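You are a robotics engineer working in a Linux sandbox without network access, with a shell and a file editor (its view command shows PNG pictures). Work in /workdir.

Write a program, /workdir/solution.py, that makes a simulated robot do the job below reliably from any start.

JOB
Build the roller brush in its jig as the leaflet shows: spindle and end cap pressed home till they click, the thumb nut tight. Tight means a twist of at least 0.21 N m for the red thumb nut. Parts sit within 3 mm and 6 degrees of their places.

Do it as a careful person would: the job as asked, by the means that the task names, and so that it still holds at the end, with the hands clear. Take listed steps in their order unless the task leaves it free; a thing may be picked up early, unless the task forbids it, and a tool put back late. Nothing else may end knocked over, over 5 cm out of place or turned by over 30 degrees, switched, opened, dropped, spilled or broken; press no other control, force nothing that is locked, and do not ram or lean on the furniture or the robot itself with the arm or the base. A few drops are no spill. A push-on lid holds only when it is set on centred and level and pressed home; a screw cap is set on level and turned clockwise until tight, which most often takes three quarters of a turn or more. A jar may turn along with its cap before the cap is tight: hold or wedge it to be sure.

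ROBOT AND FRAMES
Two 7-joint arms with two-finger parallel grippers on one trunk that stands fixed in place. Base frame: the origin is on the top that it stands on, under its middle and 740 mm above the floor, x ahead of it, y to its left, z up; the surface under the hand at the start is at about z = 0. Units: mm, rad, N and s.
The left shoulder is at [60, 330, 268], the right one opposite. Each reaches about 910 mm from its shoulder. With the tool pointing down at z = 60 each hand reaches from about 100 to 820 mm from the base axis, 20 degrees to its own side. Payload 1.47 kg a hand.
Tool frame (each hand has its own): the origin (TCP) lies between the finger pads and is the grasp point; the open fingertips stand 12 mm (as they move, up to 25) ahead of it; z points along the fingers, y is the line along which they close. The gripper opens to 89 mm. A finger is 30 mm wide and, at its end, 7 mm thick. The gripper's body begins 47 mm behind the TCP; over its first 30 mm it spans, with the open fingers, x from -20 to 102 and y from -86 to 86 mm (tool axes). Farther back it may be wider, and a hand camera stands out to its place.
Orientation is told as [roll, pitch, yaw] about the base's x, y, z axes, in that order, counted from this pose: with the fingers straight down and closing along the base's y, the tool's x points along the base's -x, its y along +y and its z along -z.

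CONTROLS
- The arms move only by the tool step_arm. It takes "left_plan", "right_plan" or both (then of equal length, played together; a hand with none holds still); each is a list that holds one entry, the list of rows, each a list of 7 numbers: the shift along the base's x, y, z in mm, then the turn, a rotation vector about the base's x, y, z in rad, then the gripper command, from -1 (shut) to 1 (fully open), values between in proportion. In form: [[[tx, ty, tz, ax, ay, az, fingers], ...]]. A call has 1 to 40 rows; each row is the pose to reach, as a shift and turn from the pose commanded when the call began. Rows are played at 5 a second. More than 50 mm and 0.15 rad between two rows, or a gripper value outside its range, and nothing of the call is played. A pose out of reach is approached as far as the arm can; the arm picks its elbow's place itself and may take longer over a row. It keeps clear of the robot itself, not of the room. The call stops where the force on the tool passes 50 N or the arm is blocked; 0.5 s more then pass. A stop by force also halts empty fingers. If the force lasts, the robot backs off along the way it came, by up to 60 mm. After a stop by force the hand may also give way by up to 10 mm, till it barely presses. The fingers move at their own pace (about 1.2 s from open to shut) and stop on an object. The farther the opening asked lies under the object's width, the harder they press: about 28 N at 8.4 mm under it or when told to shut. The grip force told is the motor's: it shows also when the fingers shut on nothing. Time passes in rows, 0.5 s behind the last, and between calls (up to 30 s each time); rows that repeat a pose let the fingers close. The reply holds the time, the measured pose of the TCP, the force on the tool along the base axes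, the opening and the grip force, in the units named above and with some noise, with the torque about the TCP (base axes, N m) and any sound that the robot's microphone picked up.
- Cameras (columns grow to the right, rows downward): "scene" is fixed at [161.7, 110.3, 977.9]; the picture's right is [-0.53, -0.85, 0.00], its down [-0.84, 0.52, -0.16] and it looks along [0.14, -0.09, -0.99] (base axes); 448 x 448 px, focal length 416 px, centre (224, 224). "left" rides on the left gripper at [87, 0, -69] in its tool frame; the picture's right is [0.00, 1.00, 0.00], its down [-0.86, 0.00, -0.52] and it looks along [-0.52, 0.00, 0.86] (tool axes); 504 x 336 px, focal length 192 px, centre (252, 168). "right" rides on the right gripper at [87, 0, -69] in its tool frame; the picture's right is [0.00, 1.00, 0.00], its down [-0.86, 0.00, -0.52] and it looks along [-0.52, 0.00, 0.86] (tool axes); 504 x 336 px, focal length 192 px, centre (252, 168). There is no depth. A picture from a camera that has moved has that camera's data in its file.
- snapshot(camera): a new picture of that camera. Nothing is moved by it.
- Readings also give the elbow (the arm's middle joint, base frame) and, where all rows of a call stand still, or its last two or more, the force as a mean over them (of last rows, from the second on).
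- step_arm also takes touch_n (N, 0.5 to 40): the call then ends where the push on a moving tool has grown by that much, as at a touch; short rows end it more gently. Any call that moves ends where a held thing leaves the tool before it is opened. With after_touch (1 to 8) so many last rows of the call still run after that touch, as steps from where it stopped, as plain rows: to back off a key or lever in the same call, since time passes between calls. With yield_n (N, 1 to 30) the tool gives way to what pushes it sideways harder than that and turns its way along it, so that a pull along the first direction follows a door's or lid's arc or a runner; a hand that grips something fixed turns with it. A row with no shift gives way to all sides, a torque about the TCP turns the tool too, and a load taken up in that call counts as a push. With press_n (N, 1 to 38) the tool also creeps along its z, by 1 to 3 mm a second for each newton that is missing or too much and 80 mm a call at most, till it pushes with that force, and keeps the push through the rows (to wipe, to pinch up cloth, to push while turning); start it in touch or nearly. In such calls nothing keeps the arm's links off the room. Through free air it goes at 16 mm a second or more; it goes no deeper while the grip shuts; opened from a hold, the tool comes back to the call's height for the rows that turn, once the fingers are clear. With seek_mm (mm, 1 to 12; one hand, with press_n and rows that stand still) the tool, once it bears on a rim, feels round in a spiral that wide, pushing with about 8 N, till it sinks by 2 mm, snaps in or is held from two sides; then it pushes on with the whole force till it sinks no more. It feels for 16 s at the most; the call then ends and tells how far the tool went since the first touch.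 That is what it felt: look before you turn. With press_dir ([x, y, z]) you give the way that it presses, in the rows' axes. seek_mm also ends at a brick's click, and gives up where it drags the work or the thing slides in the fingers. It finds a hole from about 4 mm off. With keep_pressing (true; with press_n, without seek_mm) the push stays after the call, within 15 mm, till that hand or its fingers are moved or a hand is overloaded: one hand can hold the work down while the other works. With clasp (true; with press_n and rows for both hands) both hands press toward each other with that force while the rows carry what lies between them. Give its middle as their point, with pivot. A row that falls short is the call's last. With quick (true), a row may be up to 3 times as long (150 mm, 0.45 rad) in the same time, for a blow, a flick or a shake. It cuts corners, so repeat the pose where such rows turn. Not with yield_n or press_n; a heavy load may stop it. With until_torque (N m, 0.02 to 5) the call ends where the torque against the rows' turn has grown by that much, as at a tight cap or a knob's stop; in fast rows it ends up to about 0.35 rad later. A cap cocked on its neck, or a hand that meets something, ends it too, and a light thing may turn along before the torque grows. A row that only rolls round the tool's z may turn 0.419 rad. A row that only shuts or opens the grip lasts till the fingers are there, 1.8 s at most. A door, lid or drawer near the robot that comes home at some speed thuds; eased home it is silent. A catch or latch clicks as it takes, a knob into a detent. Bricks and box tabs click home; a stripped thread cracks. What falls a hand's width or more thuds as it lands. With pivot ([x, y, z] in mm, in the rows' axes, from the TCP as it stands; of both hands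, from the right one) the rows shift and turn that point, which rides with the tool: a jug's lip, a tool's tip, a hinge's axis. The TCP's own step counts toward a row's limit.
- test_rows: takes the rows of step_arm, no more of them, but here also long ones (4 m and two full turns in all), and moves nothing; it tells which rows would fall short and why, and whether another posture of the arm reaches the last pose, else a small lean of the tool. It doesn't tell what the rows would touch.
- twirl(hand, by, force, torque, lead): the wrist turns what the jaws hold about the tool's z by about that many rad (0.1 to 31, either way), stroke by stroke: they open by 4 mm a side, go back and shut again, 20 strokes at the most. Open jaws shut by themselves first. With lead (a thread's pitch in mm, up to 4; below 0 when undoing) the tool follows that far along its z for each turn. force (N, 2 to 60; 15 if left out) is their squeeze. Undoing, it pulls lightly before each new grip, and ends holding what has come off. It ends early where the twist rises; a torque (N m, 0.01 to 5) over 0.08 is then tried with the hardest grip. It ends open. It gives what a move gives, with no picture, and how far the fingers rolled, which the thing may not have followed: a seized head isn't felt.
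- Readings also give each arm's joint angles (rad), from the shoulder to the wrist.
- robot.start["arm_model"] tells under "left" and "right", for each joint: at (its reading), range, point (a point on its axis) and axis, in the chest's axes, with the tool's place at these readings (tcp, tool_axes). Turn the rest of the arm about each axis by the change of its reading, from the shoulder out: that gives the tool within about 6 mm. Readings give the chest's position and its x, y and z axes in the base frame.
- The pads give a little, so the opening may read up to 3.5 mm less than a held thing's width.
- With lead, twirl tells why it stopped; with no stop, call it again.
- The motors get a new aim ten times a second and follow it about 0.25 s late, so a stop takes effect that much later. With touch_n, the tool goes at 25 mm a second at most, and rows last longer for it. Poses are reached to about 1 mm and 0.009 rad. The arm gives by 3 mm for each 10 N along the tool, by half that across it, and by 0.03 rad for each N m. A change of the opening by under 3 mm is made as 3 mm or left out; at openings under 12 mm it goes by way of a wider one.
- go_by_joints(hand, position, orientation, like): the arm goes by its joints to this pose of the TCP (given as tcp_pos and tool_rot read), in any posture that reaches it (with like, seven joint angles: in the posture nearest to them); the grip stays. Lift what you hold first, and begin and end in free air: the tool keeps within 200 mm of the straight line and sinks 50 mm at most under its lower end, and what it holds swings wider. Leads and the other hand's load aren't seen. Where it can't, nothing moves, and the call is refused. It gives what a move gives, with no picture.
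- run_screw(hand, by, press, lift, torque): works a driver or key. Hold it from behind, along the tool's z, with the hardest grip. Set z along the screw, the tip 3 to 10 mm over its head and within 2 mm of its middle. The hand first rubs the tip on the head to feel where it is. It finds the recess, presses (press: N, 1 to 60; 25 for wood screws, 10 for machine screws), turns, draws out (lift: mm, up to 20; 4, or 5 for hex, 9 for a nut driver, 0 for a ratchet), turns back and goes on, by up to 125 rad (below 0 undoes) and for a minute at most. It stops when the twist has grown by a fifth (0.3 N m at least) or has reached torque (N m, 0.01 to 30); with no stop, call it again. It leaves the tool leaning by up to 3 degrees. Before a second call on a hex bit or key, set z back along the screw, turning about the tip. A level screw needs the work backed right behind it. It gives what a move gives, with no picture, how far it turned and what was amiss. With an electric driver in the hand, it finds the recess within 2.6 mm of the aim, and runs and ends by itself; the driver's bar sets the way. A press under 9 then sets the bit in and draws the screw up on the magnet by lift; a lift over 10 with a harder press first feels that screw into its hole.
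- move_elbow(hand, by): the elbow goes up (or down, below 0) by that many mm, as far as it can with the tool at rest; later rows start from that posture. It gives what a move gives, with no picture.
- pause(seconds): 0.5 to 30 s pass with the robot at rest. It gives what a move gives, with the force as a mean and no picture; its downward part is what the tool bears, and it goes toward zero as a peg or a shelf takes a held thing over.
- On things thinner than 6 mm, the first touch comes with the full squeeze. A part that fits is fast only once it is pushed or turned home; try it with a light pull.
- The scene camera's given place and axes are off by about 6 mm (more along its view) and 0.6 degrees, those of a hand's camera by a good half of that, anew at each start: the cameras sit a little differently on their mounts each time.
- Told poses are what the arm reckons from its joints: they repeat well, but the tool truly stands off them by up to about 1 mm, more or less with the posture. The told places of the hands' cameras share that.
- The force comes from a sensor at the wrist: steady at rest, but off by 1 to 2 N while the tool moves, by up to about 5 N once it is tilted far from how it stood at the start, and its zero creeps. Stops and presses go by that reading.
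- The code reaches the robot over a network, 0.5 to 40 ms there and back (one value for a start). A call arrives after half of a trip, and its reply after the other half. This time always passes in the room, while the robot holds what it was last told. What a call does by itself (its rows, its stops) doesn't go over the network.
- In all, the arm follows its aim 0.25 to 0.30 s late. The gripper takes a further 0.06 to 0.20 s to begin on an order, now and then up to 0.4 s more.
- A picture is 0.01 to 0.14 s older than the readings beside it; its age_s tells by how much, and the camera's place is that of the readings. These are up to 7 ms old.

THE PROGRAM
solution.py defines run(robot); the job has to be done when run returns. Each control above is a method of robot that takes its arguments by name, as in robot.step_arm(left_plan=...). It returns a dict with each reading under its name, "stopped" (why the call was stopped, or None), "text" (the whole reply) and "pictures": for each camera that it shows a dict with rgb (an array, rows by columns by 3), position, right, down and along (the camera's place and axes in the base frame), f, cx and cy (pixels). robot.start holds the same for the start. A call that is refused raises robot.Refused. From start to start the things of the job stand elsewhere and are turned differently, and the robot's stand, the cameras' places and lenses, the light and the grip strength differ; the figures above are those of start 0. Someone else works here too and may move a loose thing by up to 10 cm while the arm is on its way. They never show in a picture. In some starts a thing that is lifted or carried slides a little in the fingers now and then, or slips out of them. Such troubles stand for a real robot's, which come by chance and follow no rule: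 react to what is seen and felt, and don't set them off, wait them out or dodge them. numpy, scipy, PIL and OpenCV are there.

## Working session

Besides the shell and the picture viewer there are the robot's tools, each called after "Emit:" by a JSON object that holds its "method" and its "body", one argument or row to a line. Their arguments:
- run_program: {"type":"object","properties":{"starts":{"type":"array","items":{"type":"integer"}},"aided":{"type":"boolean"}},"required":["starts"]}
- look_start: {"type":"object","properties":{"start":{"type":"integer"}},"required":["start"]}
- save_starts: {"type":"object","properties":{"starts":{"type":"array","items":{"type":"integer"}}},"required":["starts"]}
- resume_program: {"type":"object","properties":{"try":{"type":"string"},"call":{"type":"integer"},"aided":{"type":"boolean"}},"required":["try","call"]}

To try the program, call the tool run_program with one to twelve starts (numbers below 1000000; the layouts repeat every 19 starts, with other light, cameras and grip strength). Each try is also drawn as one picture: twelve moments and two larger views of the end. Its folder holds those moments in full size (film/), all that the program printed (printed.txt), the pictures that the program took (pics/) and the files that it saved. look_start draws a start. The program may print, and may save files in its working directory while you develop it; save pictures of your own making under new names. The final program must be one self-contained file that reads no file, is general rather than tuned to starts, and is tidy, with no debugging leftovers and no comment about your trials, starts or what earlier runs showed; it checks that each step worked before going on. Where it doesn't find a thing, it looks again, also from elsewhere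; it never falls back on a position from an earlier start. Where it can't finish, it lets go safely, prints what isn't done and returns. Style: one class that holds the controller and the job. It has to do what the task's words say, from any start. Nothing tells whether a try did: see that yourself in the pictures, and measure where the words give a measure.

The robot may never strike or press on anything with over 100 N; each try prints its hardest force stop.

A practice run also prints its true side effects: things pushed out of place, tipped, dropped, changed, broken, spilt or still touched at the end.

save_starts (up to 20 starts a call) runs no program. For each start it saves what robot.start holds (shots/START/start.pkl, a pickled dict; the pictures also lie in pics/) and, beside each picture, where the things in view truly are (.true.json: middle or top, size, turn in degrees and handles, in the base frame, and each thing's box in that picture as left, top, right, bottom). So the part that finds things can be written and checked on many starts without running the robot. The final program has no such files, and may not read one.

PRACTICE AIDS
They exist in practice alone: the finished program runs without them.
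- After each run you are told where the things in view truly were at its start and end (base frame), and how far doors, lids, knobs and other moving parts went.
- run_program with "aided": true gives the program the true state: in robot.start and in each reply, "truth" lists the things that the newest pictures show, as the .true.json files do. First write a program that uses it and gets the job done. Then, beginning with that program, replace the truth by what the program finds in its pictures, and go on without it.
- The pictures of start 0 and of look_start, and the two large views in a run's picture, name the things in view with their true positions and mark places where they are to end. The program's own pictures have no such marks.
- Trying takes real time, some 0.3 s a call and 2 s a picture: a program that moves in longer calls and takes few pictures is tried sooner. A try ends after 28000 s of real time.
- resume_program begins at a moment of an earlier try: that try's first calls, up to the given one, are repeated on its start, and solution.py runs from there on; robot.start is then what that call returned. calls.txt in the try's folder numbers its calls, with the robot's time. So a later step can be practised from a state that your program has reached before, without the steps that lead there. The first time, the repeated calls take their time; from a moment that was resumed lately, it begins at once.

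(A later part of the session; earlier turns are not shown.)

```bash
cd /workdir && sed -n 1,420p solution.py
```

```text
"""Builds the roller brush in its jig, guided by the hand cameras and the wrist force sensors.

Lengths are in mm and angles in rad. A pose is [x, y, z, yaw, lean]: the tool points down, leans
about the line along which its fingers close, and is turned about the vertical.
"""
import itertools
import math
from collections import namedtuple

import cv2
import numpy as np
from scipy import ndimage
from scipy.optimize import least_squares
from scipy.spatial.transform import Rotation

Kind = namedtuple("Kind", "radius height bore sides tips tint spread light")
# bore, sides: inradius and number of sides of the hole (0: round); tips: height of the fingertips
# over the underside in a grip; tint, spread, light: colour and brightness against the table top.
KINDS = {
    "disc": Kind(27, 8, 7.3, 0, 2, (-.03, .075), .05, (-.2, .6)),
    "green": Kind(26, 20, 6.25, 6, 4, (-.75, -.47), .3, (-2, 0)),
    "blue": Kind(26, 20, 6.25, 6, 4, (-.55, .58), .3, (-2, 0)),
    "orange": Kind(26, 20, 6.25, 6, 4, (.56, -.69), .35, (-2, 0)),
    "spacer": Kind(15, 10, 7.3, 0, 2, (-.05, .1), .08, (-1.2, -.05)),
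    "nut": Kind(14, 12, 4.2, 0, 3, (.68, -.09), .3, (-2, .3)),
    "bearing": Kind(11, 7, 4, 0, 1, (-.02, .06), .13, (-2.5, 1.5)),
    "cap": Kind(16, 19, 0, 0, 4, (-.04, .11), .1, (-2.5, -.6)),
    "spindle": Kind(6, 212, 0, 0, 147, (-.02, .06), .13, (-2.5, 1.5)),
    "jig": Kind(38, 30, 6.2, 6, 0, (-.03, .1), .075, (-.8, 1.5)),
    "block": Kind(35, 26, 0, 0, 0, (.24, -.24), .14, (-1.6, .1)),
}
STACK = ["disc", "green", "spacer", "blue", "spacer", "orange", "spacer", "blue", "spacer", "green", "disc"]
ORDER = ["spindle"] + STACK + ["nut", "bearing", "cap"]
OBLONG = {"jig": [(38, 38), (12, 59)], "block": [(60, 35)]}  # half sides of their rectangles
# Place along the block, height of the underside, and radius and height of the steel rim that shows.
IN_BLOCK = {"spindle": (25, 6, 12, 31), "bearing": (-35, 36, 11, 43)}
COLLAR_TOP, HEX_TOP, THREAD_TOP, CAP_SEAT, SPINDLE_TOP = 35, 182, 200, 205, 220  # heights in the jig
NUT_PITCH, NUT_TORQUE = 1.25, .3
PALM_CLEAR = 181  # the lowest that the TCP can go on the spindle's axis
FOOT_IN = 186  # the TCP gets lower than this only with the held spindle's foot in a hole

SIDE = {"left": 1, "right": -1}
SHOULDER = {hand: np.array([60., 330. * side]) for hand, side in SIDE.items()}
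PARK = {hand: np.array([330, 500 * side, 340, 1.2 * side, 0]) for hand, side in SIDE.items()}
SURVEY = {"left": [(290, 500, 1., .45), (450, 450, .8, .35), (470, 190, .2, .35), (280, 170, 0, .45)],
          "right": [(280, -310, -.4, .45), (450, -290, -.4, .35), (460, -60, 0, .35), (290, -60, 0, .45)]}
TRAVEL_Z = 290
LEANS = (0, -.36, -.55, .45, .8)
RING_LEAN = -.82  # at this lean the hand's body clears the spindle
OPEN = 89.
FORCE_LIMIT = 50
GIVE = np.array([.15, .15, .3])  # how far an upright hand gives for each N
TAU = 2 * math.pi


class Setback(Exception):
    """A step went wrong in a way that another attempt may mend."""


def attitude(yaw, lean=0., roll=0.):
    """The tool's axes, as columns, in the base frame."""
    return Rotation.from_euler("xyz", [roll, lean, yaw]).as_matrix() @ np.diag([-1., 1, -1])


def wrap(angle, period=TAU):
    return (angle + period / 2) % period - period / 2


def heading(angle):
    return np.array([np.cos(angle), np.sin(angle)])


def tip_length(gap):
    """How far the fingertips stand ahead of the TCP at this opening."""
    return float(np.interp(gap, [0, 12, 30, 40, 54, 70, 89], [24.3, 25.1, 24.9, 24.2, 22.1, 18.6, 12]))


class BrushBuilder:
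    def __init__(self, robot):
        self.robot = robot
        self.now = dict(robot.start)
        self.gap = dict.fromkeys(SIDE, OPEN)
        self.active = None
        self.holding = None  # name of the part in the active hand
        self.fitter = None  # the hand that has left the part in work on the spindle
        self.clicked = False
        self.held = None  # the middle of its underside, in the tool's axes
        self.taken_at = None  # the pose in which it was gripped
        self.mount = {hand: np.zeros(6) for hand in SIDE}  # each camera's error, in its tool's axes
        self.table_tint = {}
        self.jig = None
        self.socket = {}  # the jig's socket [x, y, yaw of a flat] as each arm reckons it
        self.block = None
        self.loose = []  # (name, xy) of the parts on the table
        self.mirages = []  # places where a closer look showed no part
        self.dropped = set()  # names of the parts that have slipped out of the fingers
        self.misses = []  # (hand, pose) of the grasps that went wrong
        self.clutter = np.zeros((0, 3))
        self.todo = list(ORDER)
        self.stack_top = COLLAR_TOP
        self.surveys = 0

    # ---------------------------------------------------------------- motion

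    def call(self, control, **arguments):
        reply = getattr(self.robot, control)(**arguments)
        self.now.update(reply)
        self.clicked |= "heard: snap" in reply["text"] or "heard: click" in reply["text"]
        return reply

    def tcp(self, hand):
        return np.array(self.now[hand + "_tcp_pos"], float)

    def axes(self, hand):
        return attitude(*self.now[hand + "_tool_rot"][::-1])

    def pose(self, hand):
        """The hand's pose, its yaw counted on through the wrist's whole range."""
        _, lean, yaw = self.now[hand + "_tool_rot"]
        rough = self.yaw_at(hand, self.tcp(hand), self.now[hand + "_joint angles"][6] + math.pi)
        return np.r_[self.tcp(hand), rough + wrap(yaw - rough), lean]

    def width(self, hand):
        return self.now[hand + "_grip_width"]

    @staticmethod
    def polar(hand, xy):
        dx, dy = np.asarray(xy)[:2] - SHOULDER[hand]
        return np.array([math.hypot(dx, dy), math.atan2(dy, dx)])

    def yaw_at(self, hand, xy, turn):
        """The yaw at which the wrist's last joint stands `turn` (0 to 2 pi) from the start of its range."""
        return self.polar(hand, xy)[1] + SIDE[hand] * turn

    def turn_at(self, hand, xy, yaw):
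        return SIDE[hand] * (yaw - self.polar(hand, xy)[1])

    def line(self, start, path, stride=45., swing=.14):
        """The poses along a path, in steps small enough for one row each."""
        poses = []
        for goal in np.array(path, float):
            change = goal - start
            steps = math.ceil(max(np.linalg.norm(change[:3]) / stride, np.linalg.norm(change[3:]) / swing, 1))
            poses += [start + change * (i + 1) / steps for i in range(steps)]
            start = goal
        return poses

    def rows(self, hand, poses):
        """The shifts and turns that lead from the present pose to these, a turn counted on past half a circle."""
        place, axes, rows, last = self.tcp(hand), self.axes(hand), [], np.array([0., 0, 0, 1])
        for pose in poses:
            quat = Rotation.from_matrix(attitude(*pose[3:]) @ axes.T).as_quat()
            last = quat if quat @ last > 0 else -quat
            sine = np.linalg.norm(last[:3]) + 1e-12
            rows.append(np.r_[pose[:3] - place, last[:3] / sine * 2 * math.atan2(sine, last[3])])
        return rows

    def step(self, hand, rows, **options):
        """Plays rows of shifts and turns; returns why they were stopped, or None."""
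        plan = [[*map(float, row), 2 * self.gap[hand] / OPEN - 1] for row in rows]
        stopped = self.call("step_arm", **{hand + "_plan": [plan]}, **options)["stopped"]
        if self.holding and self.width(hand) < self.gap[hand] + 3:
            lost, self.holding = self.holding, None
            self.dropped.add(lost)
            raise Setback(f"the {lost} slipped out of the fingers")
        return stopped

    def play(self, hand, rows, touch=None):
        """Plays rows to their end or, with `touch` (N), to a contact."""
        stopped = self.step(hand, rows, **({"touch_n": touch} if touch and touch < FORCE_LIMIT else {}))
        if stopped and not (touch and "force" in stopped):
            raise Setback(f"the {hand} arm stopped: {stopped}")

    def go(self, hand, *path, hold=0):
        poses = self.line(self.pose(hand), path)
        poses += poses[-1:] * hold
        while poses:
            poses = self.line(self.pose(hand), poses)
            self.play(hand, self.rows(hand, poses[:40]))
            poses = poses[40:]
        error = np.abs(self.pose(hand) - path[-1])
        if error[:3].max() > 8 or error[3:].max() > .1:
            raise Setback(f"the {hand} arm fell short")

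    def nudge(self, hand, x=0., y=0., z=0., turn=0., stride=45., hold=0, touch=None):
        """A straight move from where the hand was last sent."""
        change = np.array([x, y, z, 0, 0, turn])
        rows = self.line(np.zeros(6), [change], stride)
        self.play(hand, rows + rows[-1:] * hold, touch)

    def aim(self, hand, within=.35):
        """Brings the held part over the socket."""
        for _ in range(5):
            error = self.socket[hand][:2] - self.part(hand)[:2]
            if np.linalg.norm(error) < within:
                return
            self.nudge(hand, *error)

    def route(self, hand, start, goal):
        """Up to the travel height, round the arm's own column to above the goal, and down."""
        start, goal = np.array(start, float), np.array(goal, float)
        ends = [np.r_[self.polar(hand, pose), max(pose[2], TRAVEL_Z), pose[3:]] for pose in (start, goal)]
        steps = math.ceil(max(np.linalg.norm((goal - start)[:2]) / 170, 1))
        arc = [np.r_[SHOULDER[hand] + p[0] * heading(p[1]), p[2:]] for p in np.linspace(*ends, steps + 1)]
        path = arc + [goal]
        return [b for a, b in zip([start] + path, path) if np.abs(b - a).max() > 1e-6] or [goal]

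    def travel(self, hand, goal, hold=0):
        if self.active not in (None, hand):
            self.park(self.active)
        self.active = hand
        self.go(hand, *self.route(hand, self.pose(hand), goal), hold=hold)
        if goal[2] > SPINDLE_TOP and self.now[hand + "_elbow"][2] < 400:
            self.call("move_elbow", hand=hand, by=300)

    def park(self, hand):
        self.travel(hand, PARK[hand])
        self.active = None

    def unwind(self, hand):
        """Parks the arm with its elbow up and its wrist in the turn that yaw_at counts from."""
        side, pose = SIDE[hand], PARK[hand]
        posture = [-side * self.polar(hand, pose)[1], -.3, 0, 1.9, 0, 1.2, self.turn_at(hand, pose, pose[3]) - math.pi]
        self.call("go_by_joints", hand=hand, position=pose[:3].tolist(), orientation=[0, 0, float(pose[3])],
                  like=posture)

    def reaches(self, hand, path):
        if self.active not in (None, hand):
            self.park(self.active)
        rows = [[*map(float, row), 1] for row in self.rows(hand, self.line(self.pose(hand), path, 250, 1.))]
        text = self.robot.test_rows(**{hand + "_plan": [rows]})["text"]
        return "every row is in reach" in text

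    def grip(self, hand, gap):
        self.gap[hand] = min(max(gap, 0), OPEN)
        self.nudge(hand)

    def force(self, hand):
        return np.array(self.now[hand + "_ft_force"], float)

    def press(self, hand, force, shift=(0, 0), turns=(0,) * 4):
        """Presses down with this force through a sideways shift and these turns, and keeps up the push."""
        self.step(hand, [[*shift, 0, 0, 0, turn] for turn in turns], press_n=force, keep_pressing=True)

    def push_home(self, hand):
        """Pushes harder and harder till a click is heard, then eases off.

        Under the load the arm gives sideways, which would jam the part, so it is steered back all along.
        """
        start = self.tcp(hand)

        def relief():
            return (start - self.tcp(hand)) * [1, 1, 0] + GIVE * self.force(hand)

        for force in (8, 14, 20, 25, 30, 35, 38, 38):
            if not self.clicked:
                self.press(hand, force, relief()[:2])
        if not self.clicked:
            self.nudge(hand, z=-12, stride=.8, touch=FORCE_LIMIT)
        for _ in range(5):
            if np.linalg.norm(self.force(hand)) > 5:
                self.nudge(hand, *relief())

    # ---------------------------------------------------------------- seeing

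    def look(self, hand):
        picture = self.call("snapshot", camera=hand)["pictures"][hand]
        colour = np.log(cv2.GaussianBlur(picture["rgb"].astype(np.float32), (0, 0), 1.) + 6)
        return dict(picture, hand=hand, tcp=self.tcp(hand), axes=self.axes(hand), gap=self.width(hand),
                    light=colour.mean(2), tint=colour[..., [0, 2]] - colour[..., [1]])

    def camera(self, view, mount=None):
        """The camera's true place and axes (rows: right, down, along)."""
        mount = self.mount[view["hand"]] if mount is None else mount
        turn = Rotation.from_rotvec(view["axes"] @ mount[3:]).as_matrix()
        axes = np.array([view["right"], view["down"], view["along"]])
        return view["position"] + view["axes"] @ mount[:3], axes @ turn.T

    def project(self, view, points, mount=None):
        place, axes = self.camera(view, mount)
        seen = (np.asarray(points, float) - place) @ axes.T
        return seen[..., :2] * view["f"] / np.maximum(seen[..., 2:], 1e-3) + [view["cx"], view["cy"]]

    def sample(self, view, image, x, y, z):
        """The image's values where it shows these points."""
        pixels = (self.project(view, np.stack(np.broadcast_arrays(x, y, z), -1)) - .5).clip(-9, 999).astype(np.float32)
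        return cv2.remap(image.astype(np.float32), pixels[..., 0], pixels[..., 1], cv2.INTER_LINEAR)

    @staticmethod
    def commonest_tint(views):
        tints = np.concatenate([view["tint"][:185:2, 100:400:2].reshape(-1, 2) for view in views])
        counts, reds, blues = np.histogram2d(*tints.T, bins=100, range=[[-.5, .5]] * 2)
        i, j = np.unravel_index(ndimage.gaussian_filter(counts, 1).argmax(), counts.shape)
        tint = np.array([reds[i], blues[j]])
        for _ in range(4):
            tint = tints[np.linalg.norm(tints - tint, axis=1) < .025].mean(0)
        return tint

    def study(self, view):
        """Marks the bare table top, and counts tint and brightness from it."""
        tint = view["tint"] - self.table_tint[view["hand"]]
        row, column = np.indices(view["light"].shape)
        clear = (row < 185) | ((row < 295) & (abs(column - view["cx"]) < .7 * view["gap"]))  # not the hand itself
        bare = (np.linalg.norm(cv2.blur(tint, (3, 3)), axis=2) < .03) & clear
        bare = cv2.morphologyEx(bare.astype(np.float32), cv2.MORPH_OPEN, np.ones((3, 3)))
        usual = (view["light"] * bare).sum() / (bare.sum() + 1)
        table = (cv2.blur(view["light"] * bare, (61, 61)) + .02 * usual) / (cv2.blur(bare, (61, 61)) + .02)
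        light = view["light"] - table
        return dict(view, light=light, tint=tint, clear=clear, bare=(bare > 0) & (light > -.7))

    @staticmethod
    def coloured(view, name):
        kind = KINDS[name]
        return ((np.linalg.norm(view["tint"] - kind.tint, axis=2) < kind.spread) & view["clear"] & ~view["bare"]
                & (view["light"] > kind.light[0]) & (view["light"] < kind.light[1]))

    def spot(self, views, name, centre=(310, 120), span=(390, 640), on_rim=False):
        """Patches of a thing's colour and outline on the bare table, as (score, [x, y, yaw]), best first."""
        kind, cell = KINDS[name], 4. if name in OBLONG else 2.5
        rectangles = [(kind.radius, kind.height / 2)] if on_rim else OBLONG.get(name)
        level = kind.radius if on_rim else 7 if name == "jig" else kind.height / 2
        x, y = np.meshgrid(*[np.arange(c - s, c + s, cell) for c, s in zip(centre, span)], indexing="ij")
        size = int((2 * kind.radius + 20) / cell)
        a, b = np.mgrid[-size:size + 1, -size:size + 1] * cell
        yaws, shapes = [0.], [np.hypot(a, b) - kind.radius]
        if rectangles:
            yaws = np.radians(np.arange(0, 180, 10))
            shapes = [np.min([np.maximum(abs(a * c + b * s) - length, abs(b * c - a * s) - width)
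                              for length, width in rectangles], axis=0) for c, s in map(heading, yaws)]

        def mean(image, region):
            return cv2.filter2D(image, -1, (region / region.sum()).astype(np.float32))

        scores = []
        for view in views:
            own, bare, clear = (self.sample(view, image, x, y, level)
                                for image in (self.coloured(view, name), view["bare"], view["clear"]))
            scores.append([])
            for shape in shapes:
                core, rim = (shape < -1.5) & (np.hypot(a, b) >= kind.bore), (shape > 5) & (shape < 17)
                if name == "block":  # wood is told by its size alone, as other things may stand close by
                    score = (mean(own, core) - 3 * mean(own, rim)) * mean(clear, rim)
                else:
                    alone = np.minimum(1, 2.2 * mean(bare, rim) / np.maximum(mean(clear, rim), .5))
                    score = (mean(own, core) - (3 if on_rim else 1) * mean(own, rim)) * alone
                scores[-1].append(ndimage.gaussian_filter(score, 1))
        scores = np.sort(scores, axis=0)[-2:].mean(0)
        best = scores.max(0)
        peaks = np.argwhere((best == ndimage.maximum_filter(best, int(2.5 * kind.radius / cell))) & (best > .3))
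        found = [(float(best[i, j]), np.array([x[i, j], y[i, j], yaws[scores[:, i, j].argmax()]])) for i, j in peaks]
        return sorted(found, key=lambda item: -item[0])

    @staticmethod
    def outline(radius, sides, yaw, count=48):
        """Points and outward normals of a circle, or of a hexagon with a flat facing `yaw`."""
        if sides:
            angles = np.repeat(yaw + np.arange(sides) * TAU / sides, count // sides)
            along = np.tile(np.linspace(-.42, .42, count // sides), sides)[:, None]
        else:
            angles, along = np.arange(count) * TAU / count, 0
        normals = np.stack([np.cos(angles), np.sin(angles)], 1)
        return radius * (normals + along * normals[:, ::-1] * [-1, 1]), normals

    def fit(self, view, centre, radius, sides=0, search=8., image=None):
        """Fits a level outline near `centre` that is brighter outside, in the picture or in `image`.

        Returns its centre, the yaw of a flat, and how much of it shows as an edge (0 to 1).
        """
        cell, half = .25, 1.2 * radius + search + 1
        ticks = np.arange(-half, half, cell)
        image = view["rgb"].mean(2) if image is None else image
        grey = self.sample(view, image, centre[0] + ticks[:, None], centre[1] + ticks, centre[2])
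        slopes = [np.tanh(4 / cell * ndimage.gaussian_filter(np.log(grey + 8), 2, order=order))
                  for order in ((1, 0), (0, 1))]
        size, best = int(1.2 * radius / cell) + 3, (-1e9,)
        for yaw in np.radians(np.arange(0, 60, 6) if sides else [0]):
            points, normals = self.outline(radius, sides, yaw, 96)
            cells = tuple(np.round(points / cell).astype(int).T + size)
            total = 0
            for slope, part in zip(slopes, normals.T):
                pattern = np.zeros((2 * size + 1,) * 2, np.float32)
                np.add.at(pattern, cells, part / len(part))
                total = total + cv2.matchTemplate(slope, pattern, cv2.TM_CCORR)
            if total.max() > best[0]:
                best = total.max(), (np.array(np.unravel_index(total.argmax(), total.shape)) + size) * cell - half, yaw
        score, middle, yaw = best
        for reach in (1.5, 1.2, 1.):
            points, normals = self.outline(radius, sides, yaw)
            across = np.arange(-reach - .5, reach + .51, .1)
            probes = (middle + points)[:, None] + across[:, None] * normals[:, None]
            profiles = ndimage.map_coordinates(grey, np.moveaxis((probes + half) / cell, -1, 0), order=1)
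            rise = np.maximum(ndimage.gaussian_filter1d(profiles, 2, axis=1, order=1), 0)[:, 5:-5]
            strength = rise.max(1)
            rise = np.maximum(rise - strength[:, None] / 2, 0)
            offsets = rise @ across[5:-5] / (rise.sum(1) + 1e-9)
            weights = trust = np.minimum(strength / (np.median(strength) + 1e-9), 1)
            model = np.column_stack([normals, np.ones(len(points)), (points * normals[:, ::-1]) @ [1, -1]])
            for _ in range(4):
                step = np.linalg.lstsq(model * weights[:, None], offsets * weights, rcond=1e-6)[0]
                weights = trust / np.hypot(1, (offsets - model @ step) / .15)
            middle, radius, yaw = middle + step[:2], radius + step[2], yaw + step[3]
        return np.r_[centre[:2] + middle, centre[2]], yaw, score

    def finger_shift(self, views):
        """The camera's offset on its mount, from where the dark fingertips show against these backgrounds."""
        view, inner = views[0], OPEN / 2
        grey = cv2.GaussianBlur(np.max([each["rgb"].mean(2) for each in views], axis=0), (0, 0), 1.)
        edges = ([(x, inner, 10.6, -1) for x in range(-13, 15, 4)] + [(-14.3, inner, z, -1) for z in range(-11, 11, 3)]
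                 + [(15.7, inner + 7, z, 1) for z in range(1, 11, 3)])
        x, y, z, outward = np.array([(x, side * y, z, side * out) for x, y, z, out in edges for side in (1, -1)]).T
        shift = np.zeros(3)
        for step in (1.2, .2):
            shifts = shift + step * np.mgrid[-11:12, -11:12, -11:12].reshape(3, -1).T
            probes = [np.stack([x, y + away * outward, z], 1) - shifts[:, None] for away in (.7, -.7)]
            beside, on = (self.sample(view, grey, *(view["tcp"] + points @ view["axes"].T).T) for points in probes)
            shift = shifts[np.tanh(2 * (beside - on) / np.median(grey)).sum(0).argmax()]
        return shift

    def photograph_table(self):
        """Pictures of the whole table; each round is taken from other places."""
```

Emit:
{"method": "run_program", "body": {
  "starts": [195,196]
}}

```text
start 195: the program ran to its end; ended at 928 s after 492 calls; force stops 0; side effects: none; picture: runs/055_start195/film.png
truly, at the start (base frame, mm): guard disc middle [421.0, 442.0, 4.0], turned 151.0 degrees; green bristle ring middle [304.0, 458.0, 10.0], turned -169.0 degrees; brush spacer middle [322.0, 71.0, 5.0], turned 97.0 degrees; blue bristle ring middle [99.0, 167.0, 10.0], turned 12.0 degrees; brush spacer middle [296.0, -11.0, 5.0], turned 178.0 degrees; orange fin ring middle [346.0, 188.0, 10.0], turned 22.0 degrees; brush spacer middle [342.0, 284.0, 5.0], turned -118.0 degrees; blue bristle ring middle [206.0, 256.0, 10.0], turned -122.0 degrees; brush spacer middle [118.0, -37.0, 5.0], turned 70.0 degrees; green bristle ring middle [231.0, 24.0, 10.0], turned 81.0 degrees; guard disc middle [164.0, 417.0, 4.0], turned 45.0 degrees; ball bearing middle [370.0, -5.0, 40.0], turned -90.0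 degrees; brush spindle middle [370.0, -65.0, 112.0], turned -90.0 degrees; red thumb nut middle [119.0, 58.0, 6.0], turned 120.0 degrees; black end cap middle [164.0, -189.0, 10.0], turned 121.0 degrees; dip tube middle [422.0, -200.0, 71.0], turned -90.0 degrees
truly, at the end (base frame, mm): guard disc middle [260.0, 160.0, 187.0], turned 152.0 degrees; green bristle ring middle [260.0, 160.0, 173.0], turned -150.0 degrees; brush spacer middle [260.0, 160.0, 68.0], turned 91.0 degrees; blue bristle ring middle [260.0, 160.0, 83.0], turned 30.0 degrees; brush spacer middle [260.0, 160.0, 128.0], turned 180.0 degrees; orange fin ring middle [260.0, 160.0, 113.0], turned 30.0 degrees; brush spacer middle [260.0, 160.0, 98.0], turned -123.0 degrees; blue bristle ring middle [260.0, 160.0, 143.0], turned -30.0 degrees; brush spacer middle [260.0, 160.0, 158.0], turned 35.0 degrees; green bristle ring middle [260.0, 160.0, 53.0], turned 90.0 degrees; guard disc middle [260.0, 160.0, 39.0], turned -21.0 degrees; red thumb nut middle [260.0, 160.0, 197.0], turned 105.0 degrees; black end cap middle [260.0, 160.0, 215.0], turned 154.0 degrees; sprayer leaflet middle [569.0, -500.0, 133.0], turned -90.0 degrees; yellow bottle middle [400.0, -290.0, 61.0], turned -90.0 degrees; blue bottle middle [240.0, -290.0, 61.0], turned -90.0 degrees
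Setback: the fingers didn't close on the disc.
The brush is built.

start 196: the program ran to its end; ended at 832 s after 422 calls; force stops 0; side effects: none; picture: runs/055_start196/film.png
truly, at the start (base frame, mm): guard disc middle [453.0, 392.0, 4.0], turned -74.0 degrees; green bristle ring middle [317.0, -4.0, 10.0], turned -34.0 degrees; brush spacer middle [416.0, 58.0, 5.0], turned 162.0 degrees; blue bristle ring middle [331.0, 327.0, 10.0], turned -3.0 degrees; brush spacer middle [335.0, -111.0, 5.0], turned -5.0 degrees; orange fin ring middle [253.0, 344.0, 10.0], turned -83.0 degrees; brush spacer middle [251.0, -194.0, 5.0], turned 163.0 degrees; blue bristle ring middle [334.0, 243.0, 10.0], turned 4.0 degrees; brush spacer middle [168.0, -19.0, 5.0], turned -120.0 degrees; green bristle ring middle [426.0, 287.0, 10.0], turned -34.0 degrees; guard disc middle [429.0, 155.0, 4.0], turned 54.0 degrees; ball bearing middle [478.0, -57.0, 40.0], turned -90.0 degrees; brush spindle middle [478.0, -117.0, 112.0], turned -90.0 degrees; red thumb nut middle [396.0, -47.0, 6.0], turned 85.0 degrees; black end cap middle [484.0, 78.0, 10.0], turned 34.0 degrees; dip tube middle [408.0, -250.0, 71.0], turned -90.0 degrees
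truly, at the end (base frame, mm): guard disc middle [360.0, 110.0, 187.0], turned -74.0 degrees; green bristle ring middle [360.0, 110.0, 53.0], turned -31.0 degrees; brush spacer middle [360.0, 110.0, 68.0], turned 155.0 degrees; blue bristle ring middle [360.0, 110.0, 143.0], turned -31.0 degrees; brush spacer middle [360.0, 110.0, 98.0], turned 8.0 degrees; orange fin ring middle [360.0, 110.0, 113.0], turned 29.0 degrees; brush spacer middle [360.0, 110.0, 158.0], turned 164.0 degrees; blue bristle ring middle [360.0, 110.0, 83.0], turned 29.0 degrees; brush spacer middle [360.0, 110.0, 128.0], turned -119.0 degrees; green bristle ring middle [360.0, 110.0, 173.0], turned -31.0 degrees; guard disc middle [360.0, 110.0, 39.0], turned 91.0 degrees; red thumb nut middle [360.0, 110.0, 197.0], turned 46.0 degrees; black end cap middle [360.0, 110.0, 215.0], turned 33.0 degrees; blue bottle middle [340.0, -340.0, 61.0], turned -90.0 degrees; green bottle middle [420.0, -340.0, 61.0], turned -90.0 degrees; blue neck ring middle [255.0, -454.0, 5.0], turned -90.0 degrees
Setback: the fingers didn't close on the spacer.
The brush is built.
```

```bash
cd /workdir && sed -n 420,800p solution.py
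```

```text
        """Pictures of the whole table; each round is taken from other places."""
        nudge = np.array([(0, 0), (-45, 50), (15, -55), (-60, -30)][self.surveys % 4])
        self.surveys += 1
        views = []
        for hand in SIDE:
            taken = []
            self.grip(hand, OPEN)
            for x, y, yaw, lean in SURVEY[hand]:
                self.travel(hand, [*(nudge + (x, y)), 340, yaw, lean], hold=1)
                taken.append(self.look(hand))
            if hand not in self.table_tint:
                self.table_tint[hand] = self.commonest_tint(taken)
                self.mount[hand][:3] = self.finger_shift(taken)
            views += map(self.study, taken)
        return views

    def gaps_in_wood(self, views, block):
        """How plainly the steel parts that are left show on the wood, if the block stands like this."""
        rings, total = heading(np.linspace(0, TAU, 24))[:, None] * [[7], [18]], 0
        for view, name in itertools.product(views, IN_BLOCK.keys() & self.todo):
            along, _, _, height = IN_BLOCK[name]
            x, y = (block[:2] + along * heading(block[2]))[:, None, None] + rings
            inside, around = self.sample(view, self.coloured(view, "block"), x, y, height - 3).mean(1)
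            total += around - inside
        return total

    def find_block(self, views, near=None):
        """Sets the block's place, with its yaw pointing at the spindle's end; tells whether it was seen."""
        spots = self.spot(views, "block") if near is None else self.spot(views, "block", near, (180, 180))
        found = self.likeliest([spot for spot in spots if near is None or math.dist(spot[1][:2], near[:2]) < 115], 45)
        if found:
            self.block = max(found[0], found[0] + [0, 0, math.pi], key=lambda block: self.gaps_in_wood(views, block))
        return bool(found)

    def off_table(self, xy):
        """Whether this place is taken by the jig, the camera's pole or an arm's column."""
        along, across = (abs((xy[:2] - self.jig[:2]) @ heading(self.jig[2] + turn)) for turn in (0, TAU / 4))
        return (any(along < length + 4 and across < width + 4 for length, width in OBLONG["jig"])
                or math.hypot(*xy[:2]) < 55 or any(math.dist(xy[:2], column) < 66 for column in SHOULDER.values()))

    def likeliest(self, found, within=15):
        """The places of these (score, place), best first; one that failed a closer look counts for less."""
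        def merit(item):
            return item[0] - .3 * any(math.dist(item[1][:2], xy) < within for xy in self.mirages)

        return [place for _, place in sorted(found, key=merit, reverse=True)]

    def candidates(self, views, name, least, *region):
        """Where these pictures show a part of this kind that isn't known yet, likeliest first."""
        found = [(score, place[:2]) for score, place in self.spot(views, name, *region)
                 if score > least and not self.off_table(place)
                 and all(math.dist(place[:2], xy) > 18 for _, xy in self.loose)]
        return self.likeliest(found)

    def standing(self, views, name, *region):
        """Where these pictures show a part of this kind on its rim, as [x, y, yaw of its faces], likeliest first."""
        flat, found = self.spot(views, name, *region), []
        for score, place in self.spot(views, name, *region, on_rim=True):
            rivals = [other for other, xy in flat if math.dist(place[:2], xy[:2]) < KINDS[name].radius + 10]
            if score > max([.55, *rivals]) and not self.off_table(place):
                found.append(place)
        return found

    @staticmethod
    def open_table(view):
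        """The wide stretches of bare table top; a small patch of its colour may be something white."""
        bare = view["bare"] & (cv2.blur(view["tint"][..., 1], (7, 7)) < .018)
        patches, _ = ndimage.label(ndimage.binary_opening(bare, np.ones((5, 5))))
        return (patches > 0) & (np.bincount(patches.ravel())[patches] > 500)

    def map_table(self, views):
        """Finds the block, the loose parts and whatever else stands tall on the table."""
        self.find_block(views)
        self.loose = []
        names = ["green", "blue", "orange", "nut", "disc", "cap", "spacer"]
        for name in names + ["bearing"] * (self.todo[0] == "bearing"):
            found = self.candidates(views, name, .85 if name == "bearing" else .3)
            self.loose += [(name, xy) for xy in found[:self.todo.count(name)]]
        x, y = np.mgrid[-60:700:8., -520:760:8.]
        hidden = (x > 60) | (abs(y) > 460)
        known = [(xy, 45) for _, xy in self.loose] + [(xy, 90) for xy in (*SHOULDER.values(), (0, 0), self.jig)]
        for centre, radius in known + [(self.block, 70)] * (self.block is not None):
            hidden &= np.hypot(x - centre[0], y - centre[1]) > radius
        open_table = [self.open_table(view) for view in views]
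        heights = np.zeros(x.shape)
        for z, top in ((0, 0), (45, 0), (70, 100), (100, 130), (130, 165), (165, 210), (210, 265)):
            hidden &= ~np.any([self.sample(view, mask, x, y, z) > .5 for view, mask in zip(views, open_table)], axis=0)
            heights[ndimage.binary_opening(hidden, np.ones((3, 3)))] = top
        heights = ndimage.grey_closing(heights, 11)
        self.clutter = np.stack([x, y, heights], -1)[heights > 0]

    def calibrate(self, hand):
        """Finds the camera's error and the socket's place together, from views all round the socket."""
        jig, sights = KINDS["jig"], []
        socket, shift = np.r_[self.jig[:2], jig.height], self.mount[hand][:3]

        def misfit(unknowns):
            errors = [self.project(view, unknowns[6:], unknowns[:6]) - pixel for view, pixel, _ in sights]
            return np.r_[np.ravel(errors) / .2, (unknowns[:3] - shift) / 1.5, unknowns[3:6] / .008,
                         (unknowns[8] - jig.height) / .3]

        self.grip(hand, OPEN)
        for turn, stations in ((4.2, ((0, 100), (0, 25), (0, 200))), (2.6, ((0, 25),)),
                               (1.1, ((0, 200), (50, 100), (-50, 100), (0, 25)))):
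            yaw = self.yaw_at(hand, socket, turn)
            above = np.r_[socket[:2], TRAVEL_Z, yaw, 0]
            if not self.reaches(hand, self.route(hand, self.pose(hand), above)):
                continue
            self.travel(hand, above)
            for aside, height in stations:
                pose = np.r_[socket[:2] + aside * heading(yaw + TAU / 4), jig.height + height, yaw, 0]
                if self.clearance(hand, pose, OPEN, self.obstacles(pose)) < 2:
                    continue
                self.go(hand, pose, hold=1)
                view = self.look(hand)
                centre, _, score = self.fit(view, socket, jig.bore, 6, search=14 if len(sights) < 3 else 8)
                if score > .4:
                    sights.append((view, self.project(view, centre), height))
                    solved = least_squares(misfit, np.r_[self.mount[hand], socket], loss="soft_l1", x_scale="jac").x
                    self.mount[hand], socket = solved[:6], solved[6:]
        if len(sights) >= 4:
            nearest = min(height for _, _, height in sights)
            flats = [self.fit(view, socket, jig.bore, 6, search=2)[1]
                     for view, _, height in sights if height == nearest]
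            self.socket[hand] = np.r_[socket[:2], np.angle(np.exp(6j * np.array(flats)).sum()) / 6]
            self.jig[:2] = socket[:2]

    # ---------------------------------------------------------------- planning

    def obstacles(self, near, spare=None):
        """Points on everything that a hand could meet near this place, but for the part at `spare`."""
        def drum(xy, radius, *heights):
            rings = [self.outline(r, 0, 0, int(r * 1.3) + 4)[0] for r in np.arange(radius, 0, -10)]
            return np.array([[*point, z] for point in np.vstack(rings) + xy[:2] for z in heights])

        def slab(place, half_length, half_width, *heights):
            a, b = (np.linspace(-half, half, int(half / 3) + 2) for half in (half_length, half_width))
            along, across = heading(place[2]), heading(place[2] + TAU / 4)
            return np.array([[*(place[:2] + i * along + j * across), z] for i in a for j in b for z in heights])

        points = [self.clutter, drum(np.zeros(2), 50, 20, 45), slab(np.array([-17., 0, 0]), 93, 30, 88, 112),
                  slab(self.jig, 38, 38, 6), slab(self.jig, 12, 59, 12), drum(self.jig, 30, 15, 30)]
        points += [drum(np.array([-.23 * (z - 110), 0]), 15, z) for z in range(120, 500, 20)]
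        for column in SHOULDER.values():
            points += [drum(column, 63, 15), drum(column, 48, *range(40, 340, 40))]
        if "spindle" not in self.todo:
            points += [drum(self.jig, 27, *np.arange(self.stack_top, 30, -15)), drum(self.jig, 7, *range(228, 30, -15))]
        things = [(xy, KINDS[name].radius, [KINDS[name].height]) for name, xy in self.loose]
        if self.block is not None:
            points.append(slab(self.block, 60, 35, 26))
            things.append((self.in_block("bearing"), 11, [43]))
            if "spindle" in self.todo:
                things.append((self.in_block("spindle"), 8, range(220, 30, -15)))
        points += [drum(xy, radius, *heights) for xy, radius, heights in things
                   if spare is None or np.linalg.norm(xy[:2] - spare[:2]) > 15]
        points = np.vstack(points)
        return points[np.linalg.norm(points[:, :2] - near[:2], axis=1) < np.where(points[:, 2] > 100, 480, 300)]

    def clearance(self, hand, pose, gap, points):
        """The least room round the hand as it comes along its own axis to this pose."""
        axes, inner = attitude(*pose[3:]), gap / 2
        x, y, z = ((points - pose[:3]) @ axes).T
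        y = abs(y)
        # x from, x to, |y| from, |y| to, foremost z: fingers, knuckles, body, camera, wrist
        boxes = [(-15, 15, inner - 7, inner + 11, 25), (-17, 17, inner, inner + 27, -18),
                 (-22, 22, -9, inner + 46, -43), (-28, 28, -9, 59, -43), (-42, 42, -9, 59, -76), (-64, 0, -9, 34, -76),
                 (72, 122, -9, 24, -56), (0, 96, -9, 24, -84), (-48, 48, -9, 48, -150)]
        room = min(np.max([x0 - x, x - x1, y0 - y, y - y1, z - front], axis=0).min(initial=99)
                   for x0, x1, y0, y1, front in boxes)
        inward = np.r_[-heading(self.polar(hand, pose)[1]), 0]
        joint = pose[:3] - 250 * axes[:, 2] + 70 * np.cross(axes[:, 2], np.cross(inward, axes[:, 2]))
        tall = points[(points[:, 0] > 150) & (points[:, 2] > 100)]
        for along in (0, 60, 120, 180):  # the forearm, whose way to the elbow is known less and less well
            centre = joint + along * (.8 * inward + [0, 0, .6])
            room = min(room, np.linalg.norm(tall - centre, axis=1).min(initial=999) - 58 - .3 * along)
        return room

    @staticmethod
    def grasp_pose(name, place, yaw, lean):
        """The pose in which the fingertips hold a part whose underside has its middle at `place`."""
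        kind, axes = KINDS[name], attitude(yaw, lean)
        corner = 15 * np.clip(lean / .52, -1, 1)  # a leaning finger grips with its lower corner
        touch = place + [0, 0, kind.tips + (15 - abs(corner)) * abs(math.sin(lean))]
        return np.r_[touch + corner * axes[:, 0] - tip_length(2 * kind.radius) * axes[:, 2], yaw, lean]

    @staticmethod
    def backed(pose, distance):
        return pose - np.r_[distance * attitude(*pose[3:])[:, 2], 0, 0]

    @staticmethod
    def opening(name):
        return 40. if name == "spindle" else 2. * KINDS[name].radius + 14

    def in_block(self, name):
        along, underside = IN_BLOCK[name][:2]
        return np.r_[self.block[:2] + along * heading(self.block[2]), underside]

    def like_a_miss(self, hand, pose):
        """The cost of a grasp for being like those that went wrong at this place."""
        return sum(5 + 5 * (abs(wrap(pose[3] - miss[3], math.pi)) < .5) for other, miss in self.misses
                   if other == hand and pose[4] == miss[4] and math.dist(pose[:2], miss[:2]) < 25)

    def grasps(self, name, place, hands, leans, flat=None):
        """The poses in which these hands could hold a part at `place`, as (cost, hand, pose, room), handiest first."""
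        points, choices = self.obstacles(place, spare=place), []
        lifts = (0, 7) if 15 < KINDS[name].height < 25 else (0,)  # a tall part may be gripped higher up
        for hand in hands:
            distance = self.polar(hand, place)[0]
            other_column = math.dist(place[:2], SHOULDER[hand] * [1, -1])
            turns = np.arange(.3, TAU - .25, TAU / 36)
            if flat is not None:
                turns = (self.turn_at(hand, place, flat + TAU / 4) + np.arange(6) * TAU / 6) % TAU
            for turn, lean, lift in itertools.product(turns[(turns > .25) & (turns < TAU - .25)], leans, lifts):
                wrist = np.linalg.norm([distance, 0] + 247 * math.sin(lean) * heading(turn))
                if other_column > 150 and 212 < wrist < 680 and (lean <= 0 or (distance < 420 and wrist < 520)):
                    pose = self.grasp_pose(name, place + [0, 0, lift], self.yaw_at(hand, place, turn), lean)
                    room = self.clearance(hand, pose, self.opening(name), points)
                    cost = (8 * (lean != 0 or hand not in self.socket) + (2 if lean > 0 else 5) * abs(lean)
                            + .4 * abs(turn - 1.2) + .5 * (hand != self.active) + .4 * lift + 12 * (other_column < 215)
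                            + max(wrist - 560, 240 - wrist, 0) / 20 - min(room, 12) / 3 + (10 - 2 * room) * (room < 0))
                    choices.append((cost + self.like_a_miss(hand, pose), hand, pose, room))
        return sorted(choices, key=lambda choice: choice[0])

    def reachable(self, choices, least_room, lead_in=()):
        """The first of these choices, as (hand, pose), that the arm can reach and leave again, or None."""
        tried = []
        for _, hand, pose, room in choices:
            alike = (hand == other and np.abs(pose - failed)[3:].max() < .2 for other, failed in tried)
            if room < least_room or any(alike):
                continue
            way_in = self.route(hand, lead_in[-1] if lead_in else self.pose(hand), self.backed(pose, 90))
            if self.reaches(hand, [*lead_in, *way_in, pose, *way_in[:-3:-1]]):
                return hand, pose
            tried.append((hand, pose))
        return None

    def plan_grasp(self, name, place):
        """The handiest hand and pose that reach the part and keep clear of all else."""
        if name == "spindle":
            choices = self.grasps(name, place, self.socket, (0,), self.block[2])
        else:
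            choices = self.grasps(name, place, SIDE, LEANS)
        plan = self.reachable(choices, -15)
        if plan is None:
            self.mirages.append(place[:2])
            raise Setback(f"no hand reaches the {name}")
        return plan

    # ---------------------------------------------------------------- picking

    def tip_over(self, name, place):
        """Sweeps a fingertip across the top of a part on its rim, so that it falls flat; tells whether it did so."""
        kind = KINDS[name]
        height = 2 * kind.radius - kind.tips - 9
        self.forget(place)
        choices = self.grasps(name, np.r_[place[:2], height], SIDE, LEANS)
        plan = self.reachable([choice for choice in choices if abs(wrap(choice[2][3] - place[2], math.pi)) < .1], -15)
        if plan is None:
            return False
        hand, pose = plan
        self.gap[hand] = self.opening(name)
        self.travel(hand, self.backed(pose, 90), hold=1)
        seen = self.standing([self.study(self.look(hand))], name, place, (50, 50))
        if not seen or math.dist(seen[0][:2], place[:2]) > 20:
            return False
        xy, yaw = seen[0][:2], pose[3] + wrap(seen[0][2] - pose[3], math.pi)
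        pose = self.grasp_pose(name, np.r_[xy, height], yaw, pose[4])
        sweep, around = heading(yaw + TAU / 4), self.obstacles(xy)[:, :2] - xy
        sweep = max(sweep, -sweep, key=lambda way: np.linalg.norm(around - 2 * kind.radius * way, axis=1).min())
        self.go(hand, self.backed(pose, 30))
        self.nudge(hand, *(pose[:3] - self.tcp(hand)), touch=4)
        self.nudge(hand, *sweep * (self.gap[hand] / 2 + kind.radius), touch=4)
        self.go(hand, self.backed(self.pose(hand), 90))
        return True

    def survey(self):
        """Maps the table anew; a dropped part that has come to stand on its rim is laid flat."""
        names = sorted(self.dropped.intersection(self.todo).difference(IN_BLOCK))
        for _ in range(4):
            views = self.photograph_table()
            self.map_table(views)
            if not any(self.tip_over(name, place) for name in names for place in self.standing(views, name)[:2]):
                return

    def expected(self, name):
        """Where the underside of the next part of this kind should be."""
        for _ in range(3):
            places = [xy for other, xy in self.loose if other == name]
            if places:
                return np.r_[min(places, key=lambda xy: math.dist(xy, self.jig[:2])), 0]
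            if name in IN_BLOCK and self.block is not None:
                return self.in_block(name)
            self.survey()
        raise Setback(f"no {name} is to be seen")

    def forget(self, place):
        self.loose = [(name, xy) for name, xy in self.loose if np.linalg.norm(xy - place[:2]) > 15]

    def steel_rim(self, view, name, place):
        """The place of the spindle or the bearing, by its steel rim on the wood."""
        radius, height = IN_BLOCK[name][2:]
        redness = 100 * np.exp(view["tint"][..., 0] - view["tint"][..., 1])
        centre, _, score = self.fit(view, np.r_[place[:2], height], radius, search=11, image=redness)
        return np.r_[centre[:2], place[2]] if score > .2 else None

    def sight(self, hand, name, place):
        """Looks for the part from close by. Returns where it is now, or None."""
        view, kind = self.study(self.look(hand)), KINDS[name]
        if place[2] > 0:
            seen = self.steel_rim(view, name, self.in_block(name)) if self.find_block([view], self.block) else None
            if seen is None:
                self.mirages.append(self.block[:2])
            return seen
        self.forget(place)
        least = .4 if self.pose(hand)[4] < -.1 else .5  # a slanting view shows more of its side than of its top
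        near = self.candidates([view], name, least, place, (60, 60))
        xy = next((xy for xy in near if math.dist(xy, place[:2]) < 15), None)
        if xy is None:
            self.mirages.append(place[:2])
            moved = self.candidates([view], name, .6, place, (130, 130))
            if not moved:
                return None
            place = xy = moved[0]
        centre, _, score = self.fit(view, np.r_[xy, kind.height], kind.bore or kind.radius, kind.sides, search=6)
        xy = (centre if score > .4 else place)[:2]
        self.loose.append((name, xy))
        return np.r_[xy, 0]

    def pick(self, name):
        """Grips a part of this kind; returns the hand."""
        kind = KINDS[name]
        for _ in range(6):
            place = self.expected(name)
            hand, pose = self.plan_grasp(name, place)
            self.gap[hand] = self.opening(name)
            self.travel(hand, self.backed(pose, 90), hold=1)
            seen = self.sight(hand, name, place)
            if seen is None:
                self.misses.append((hand, pose))
                self.survey()
            elif np.linalg.norm(seen - place) < 10:
                break
        else:
            raise Setback(f"the {name} isn't where it was seen")
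        pose[:3] += seen - place
        self.misses.append((hand, pose))
        self.go(hand, self.backed(pose, 45 if name == "spindle" else 30))
        self.nudge(hand, *(pose[:3] - self.tcp(hand)), touch=6)
        if self.tcp(hand)[2] > pose[2] + 3:
            self.go(hand, self.backed(pose, 90))
            raise Setback(f"the {hand} hand didn't get down to the {name}")
        if name == "spindle":
            closer = self.steel_rim(self.study(self.look(hand)), name, seen)
            seen = seen if closer is None else closer
        self.grip(hand, 2 * kind.radius - 12)
        held = (seen - self.tcp(hand)) @ self.axes(hand)
        if not -3 < self.width(hand) - 2 * kind.radius < 1.2:
            self.grip(hand, self.opening(name))
            self.go(hand, self.backed(pose, 90))
            self.mirages.append(seen[:2])
            raise Setback(f"the fingers didn't close on the {name}")
        self.misses.pop()
        self.forget(seen)
        self.holding, self.held, self.taken_at = name, held * [1, 0, 1], self.pose(hand)
        return hand

    def release(self, hand):
        name, self.holding = self.holding, None
        self.grip(hand, self.opening(name))

    def free_spots(self, name, near):
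        """Other free spots on the table from which an upright hand can take a part to the jig, nearest first."""
        spots = [np.array([x, y, 0.]) for x in range(130, 470, 20) for y in range(-320, 600, 20)
                 if math.dist((x, y), near[:2]) > 25 and math.dist((x, y), self.jig[:2]) > 110]
        for spot in sorted(spots, key=lambda spot: math.dist(spot[:2], near[:2])):
            takers = [hand for hand in self.socket if 250 < self.polar(hand, spot)[0] < 600]
            if takers and np.linalg.norm((self.obstacles(spot) - spot)[:, :2], axis=1).min() > KINDS[name].radius + 18:
                if any(cost < 2 and room > 8 for cost, *_, room in self.grasps(name, spot, takers, (0,))):
                    yield spot

    def plan_aside(self, hand, away):
```

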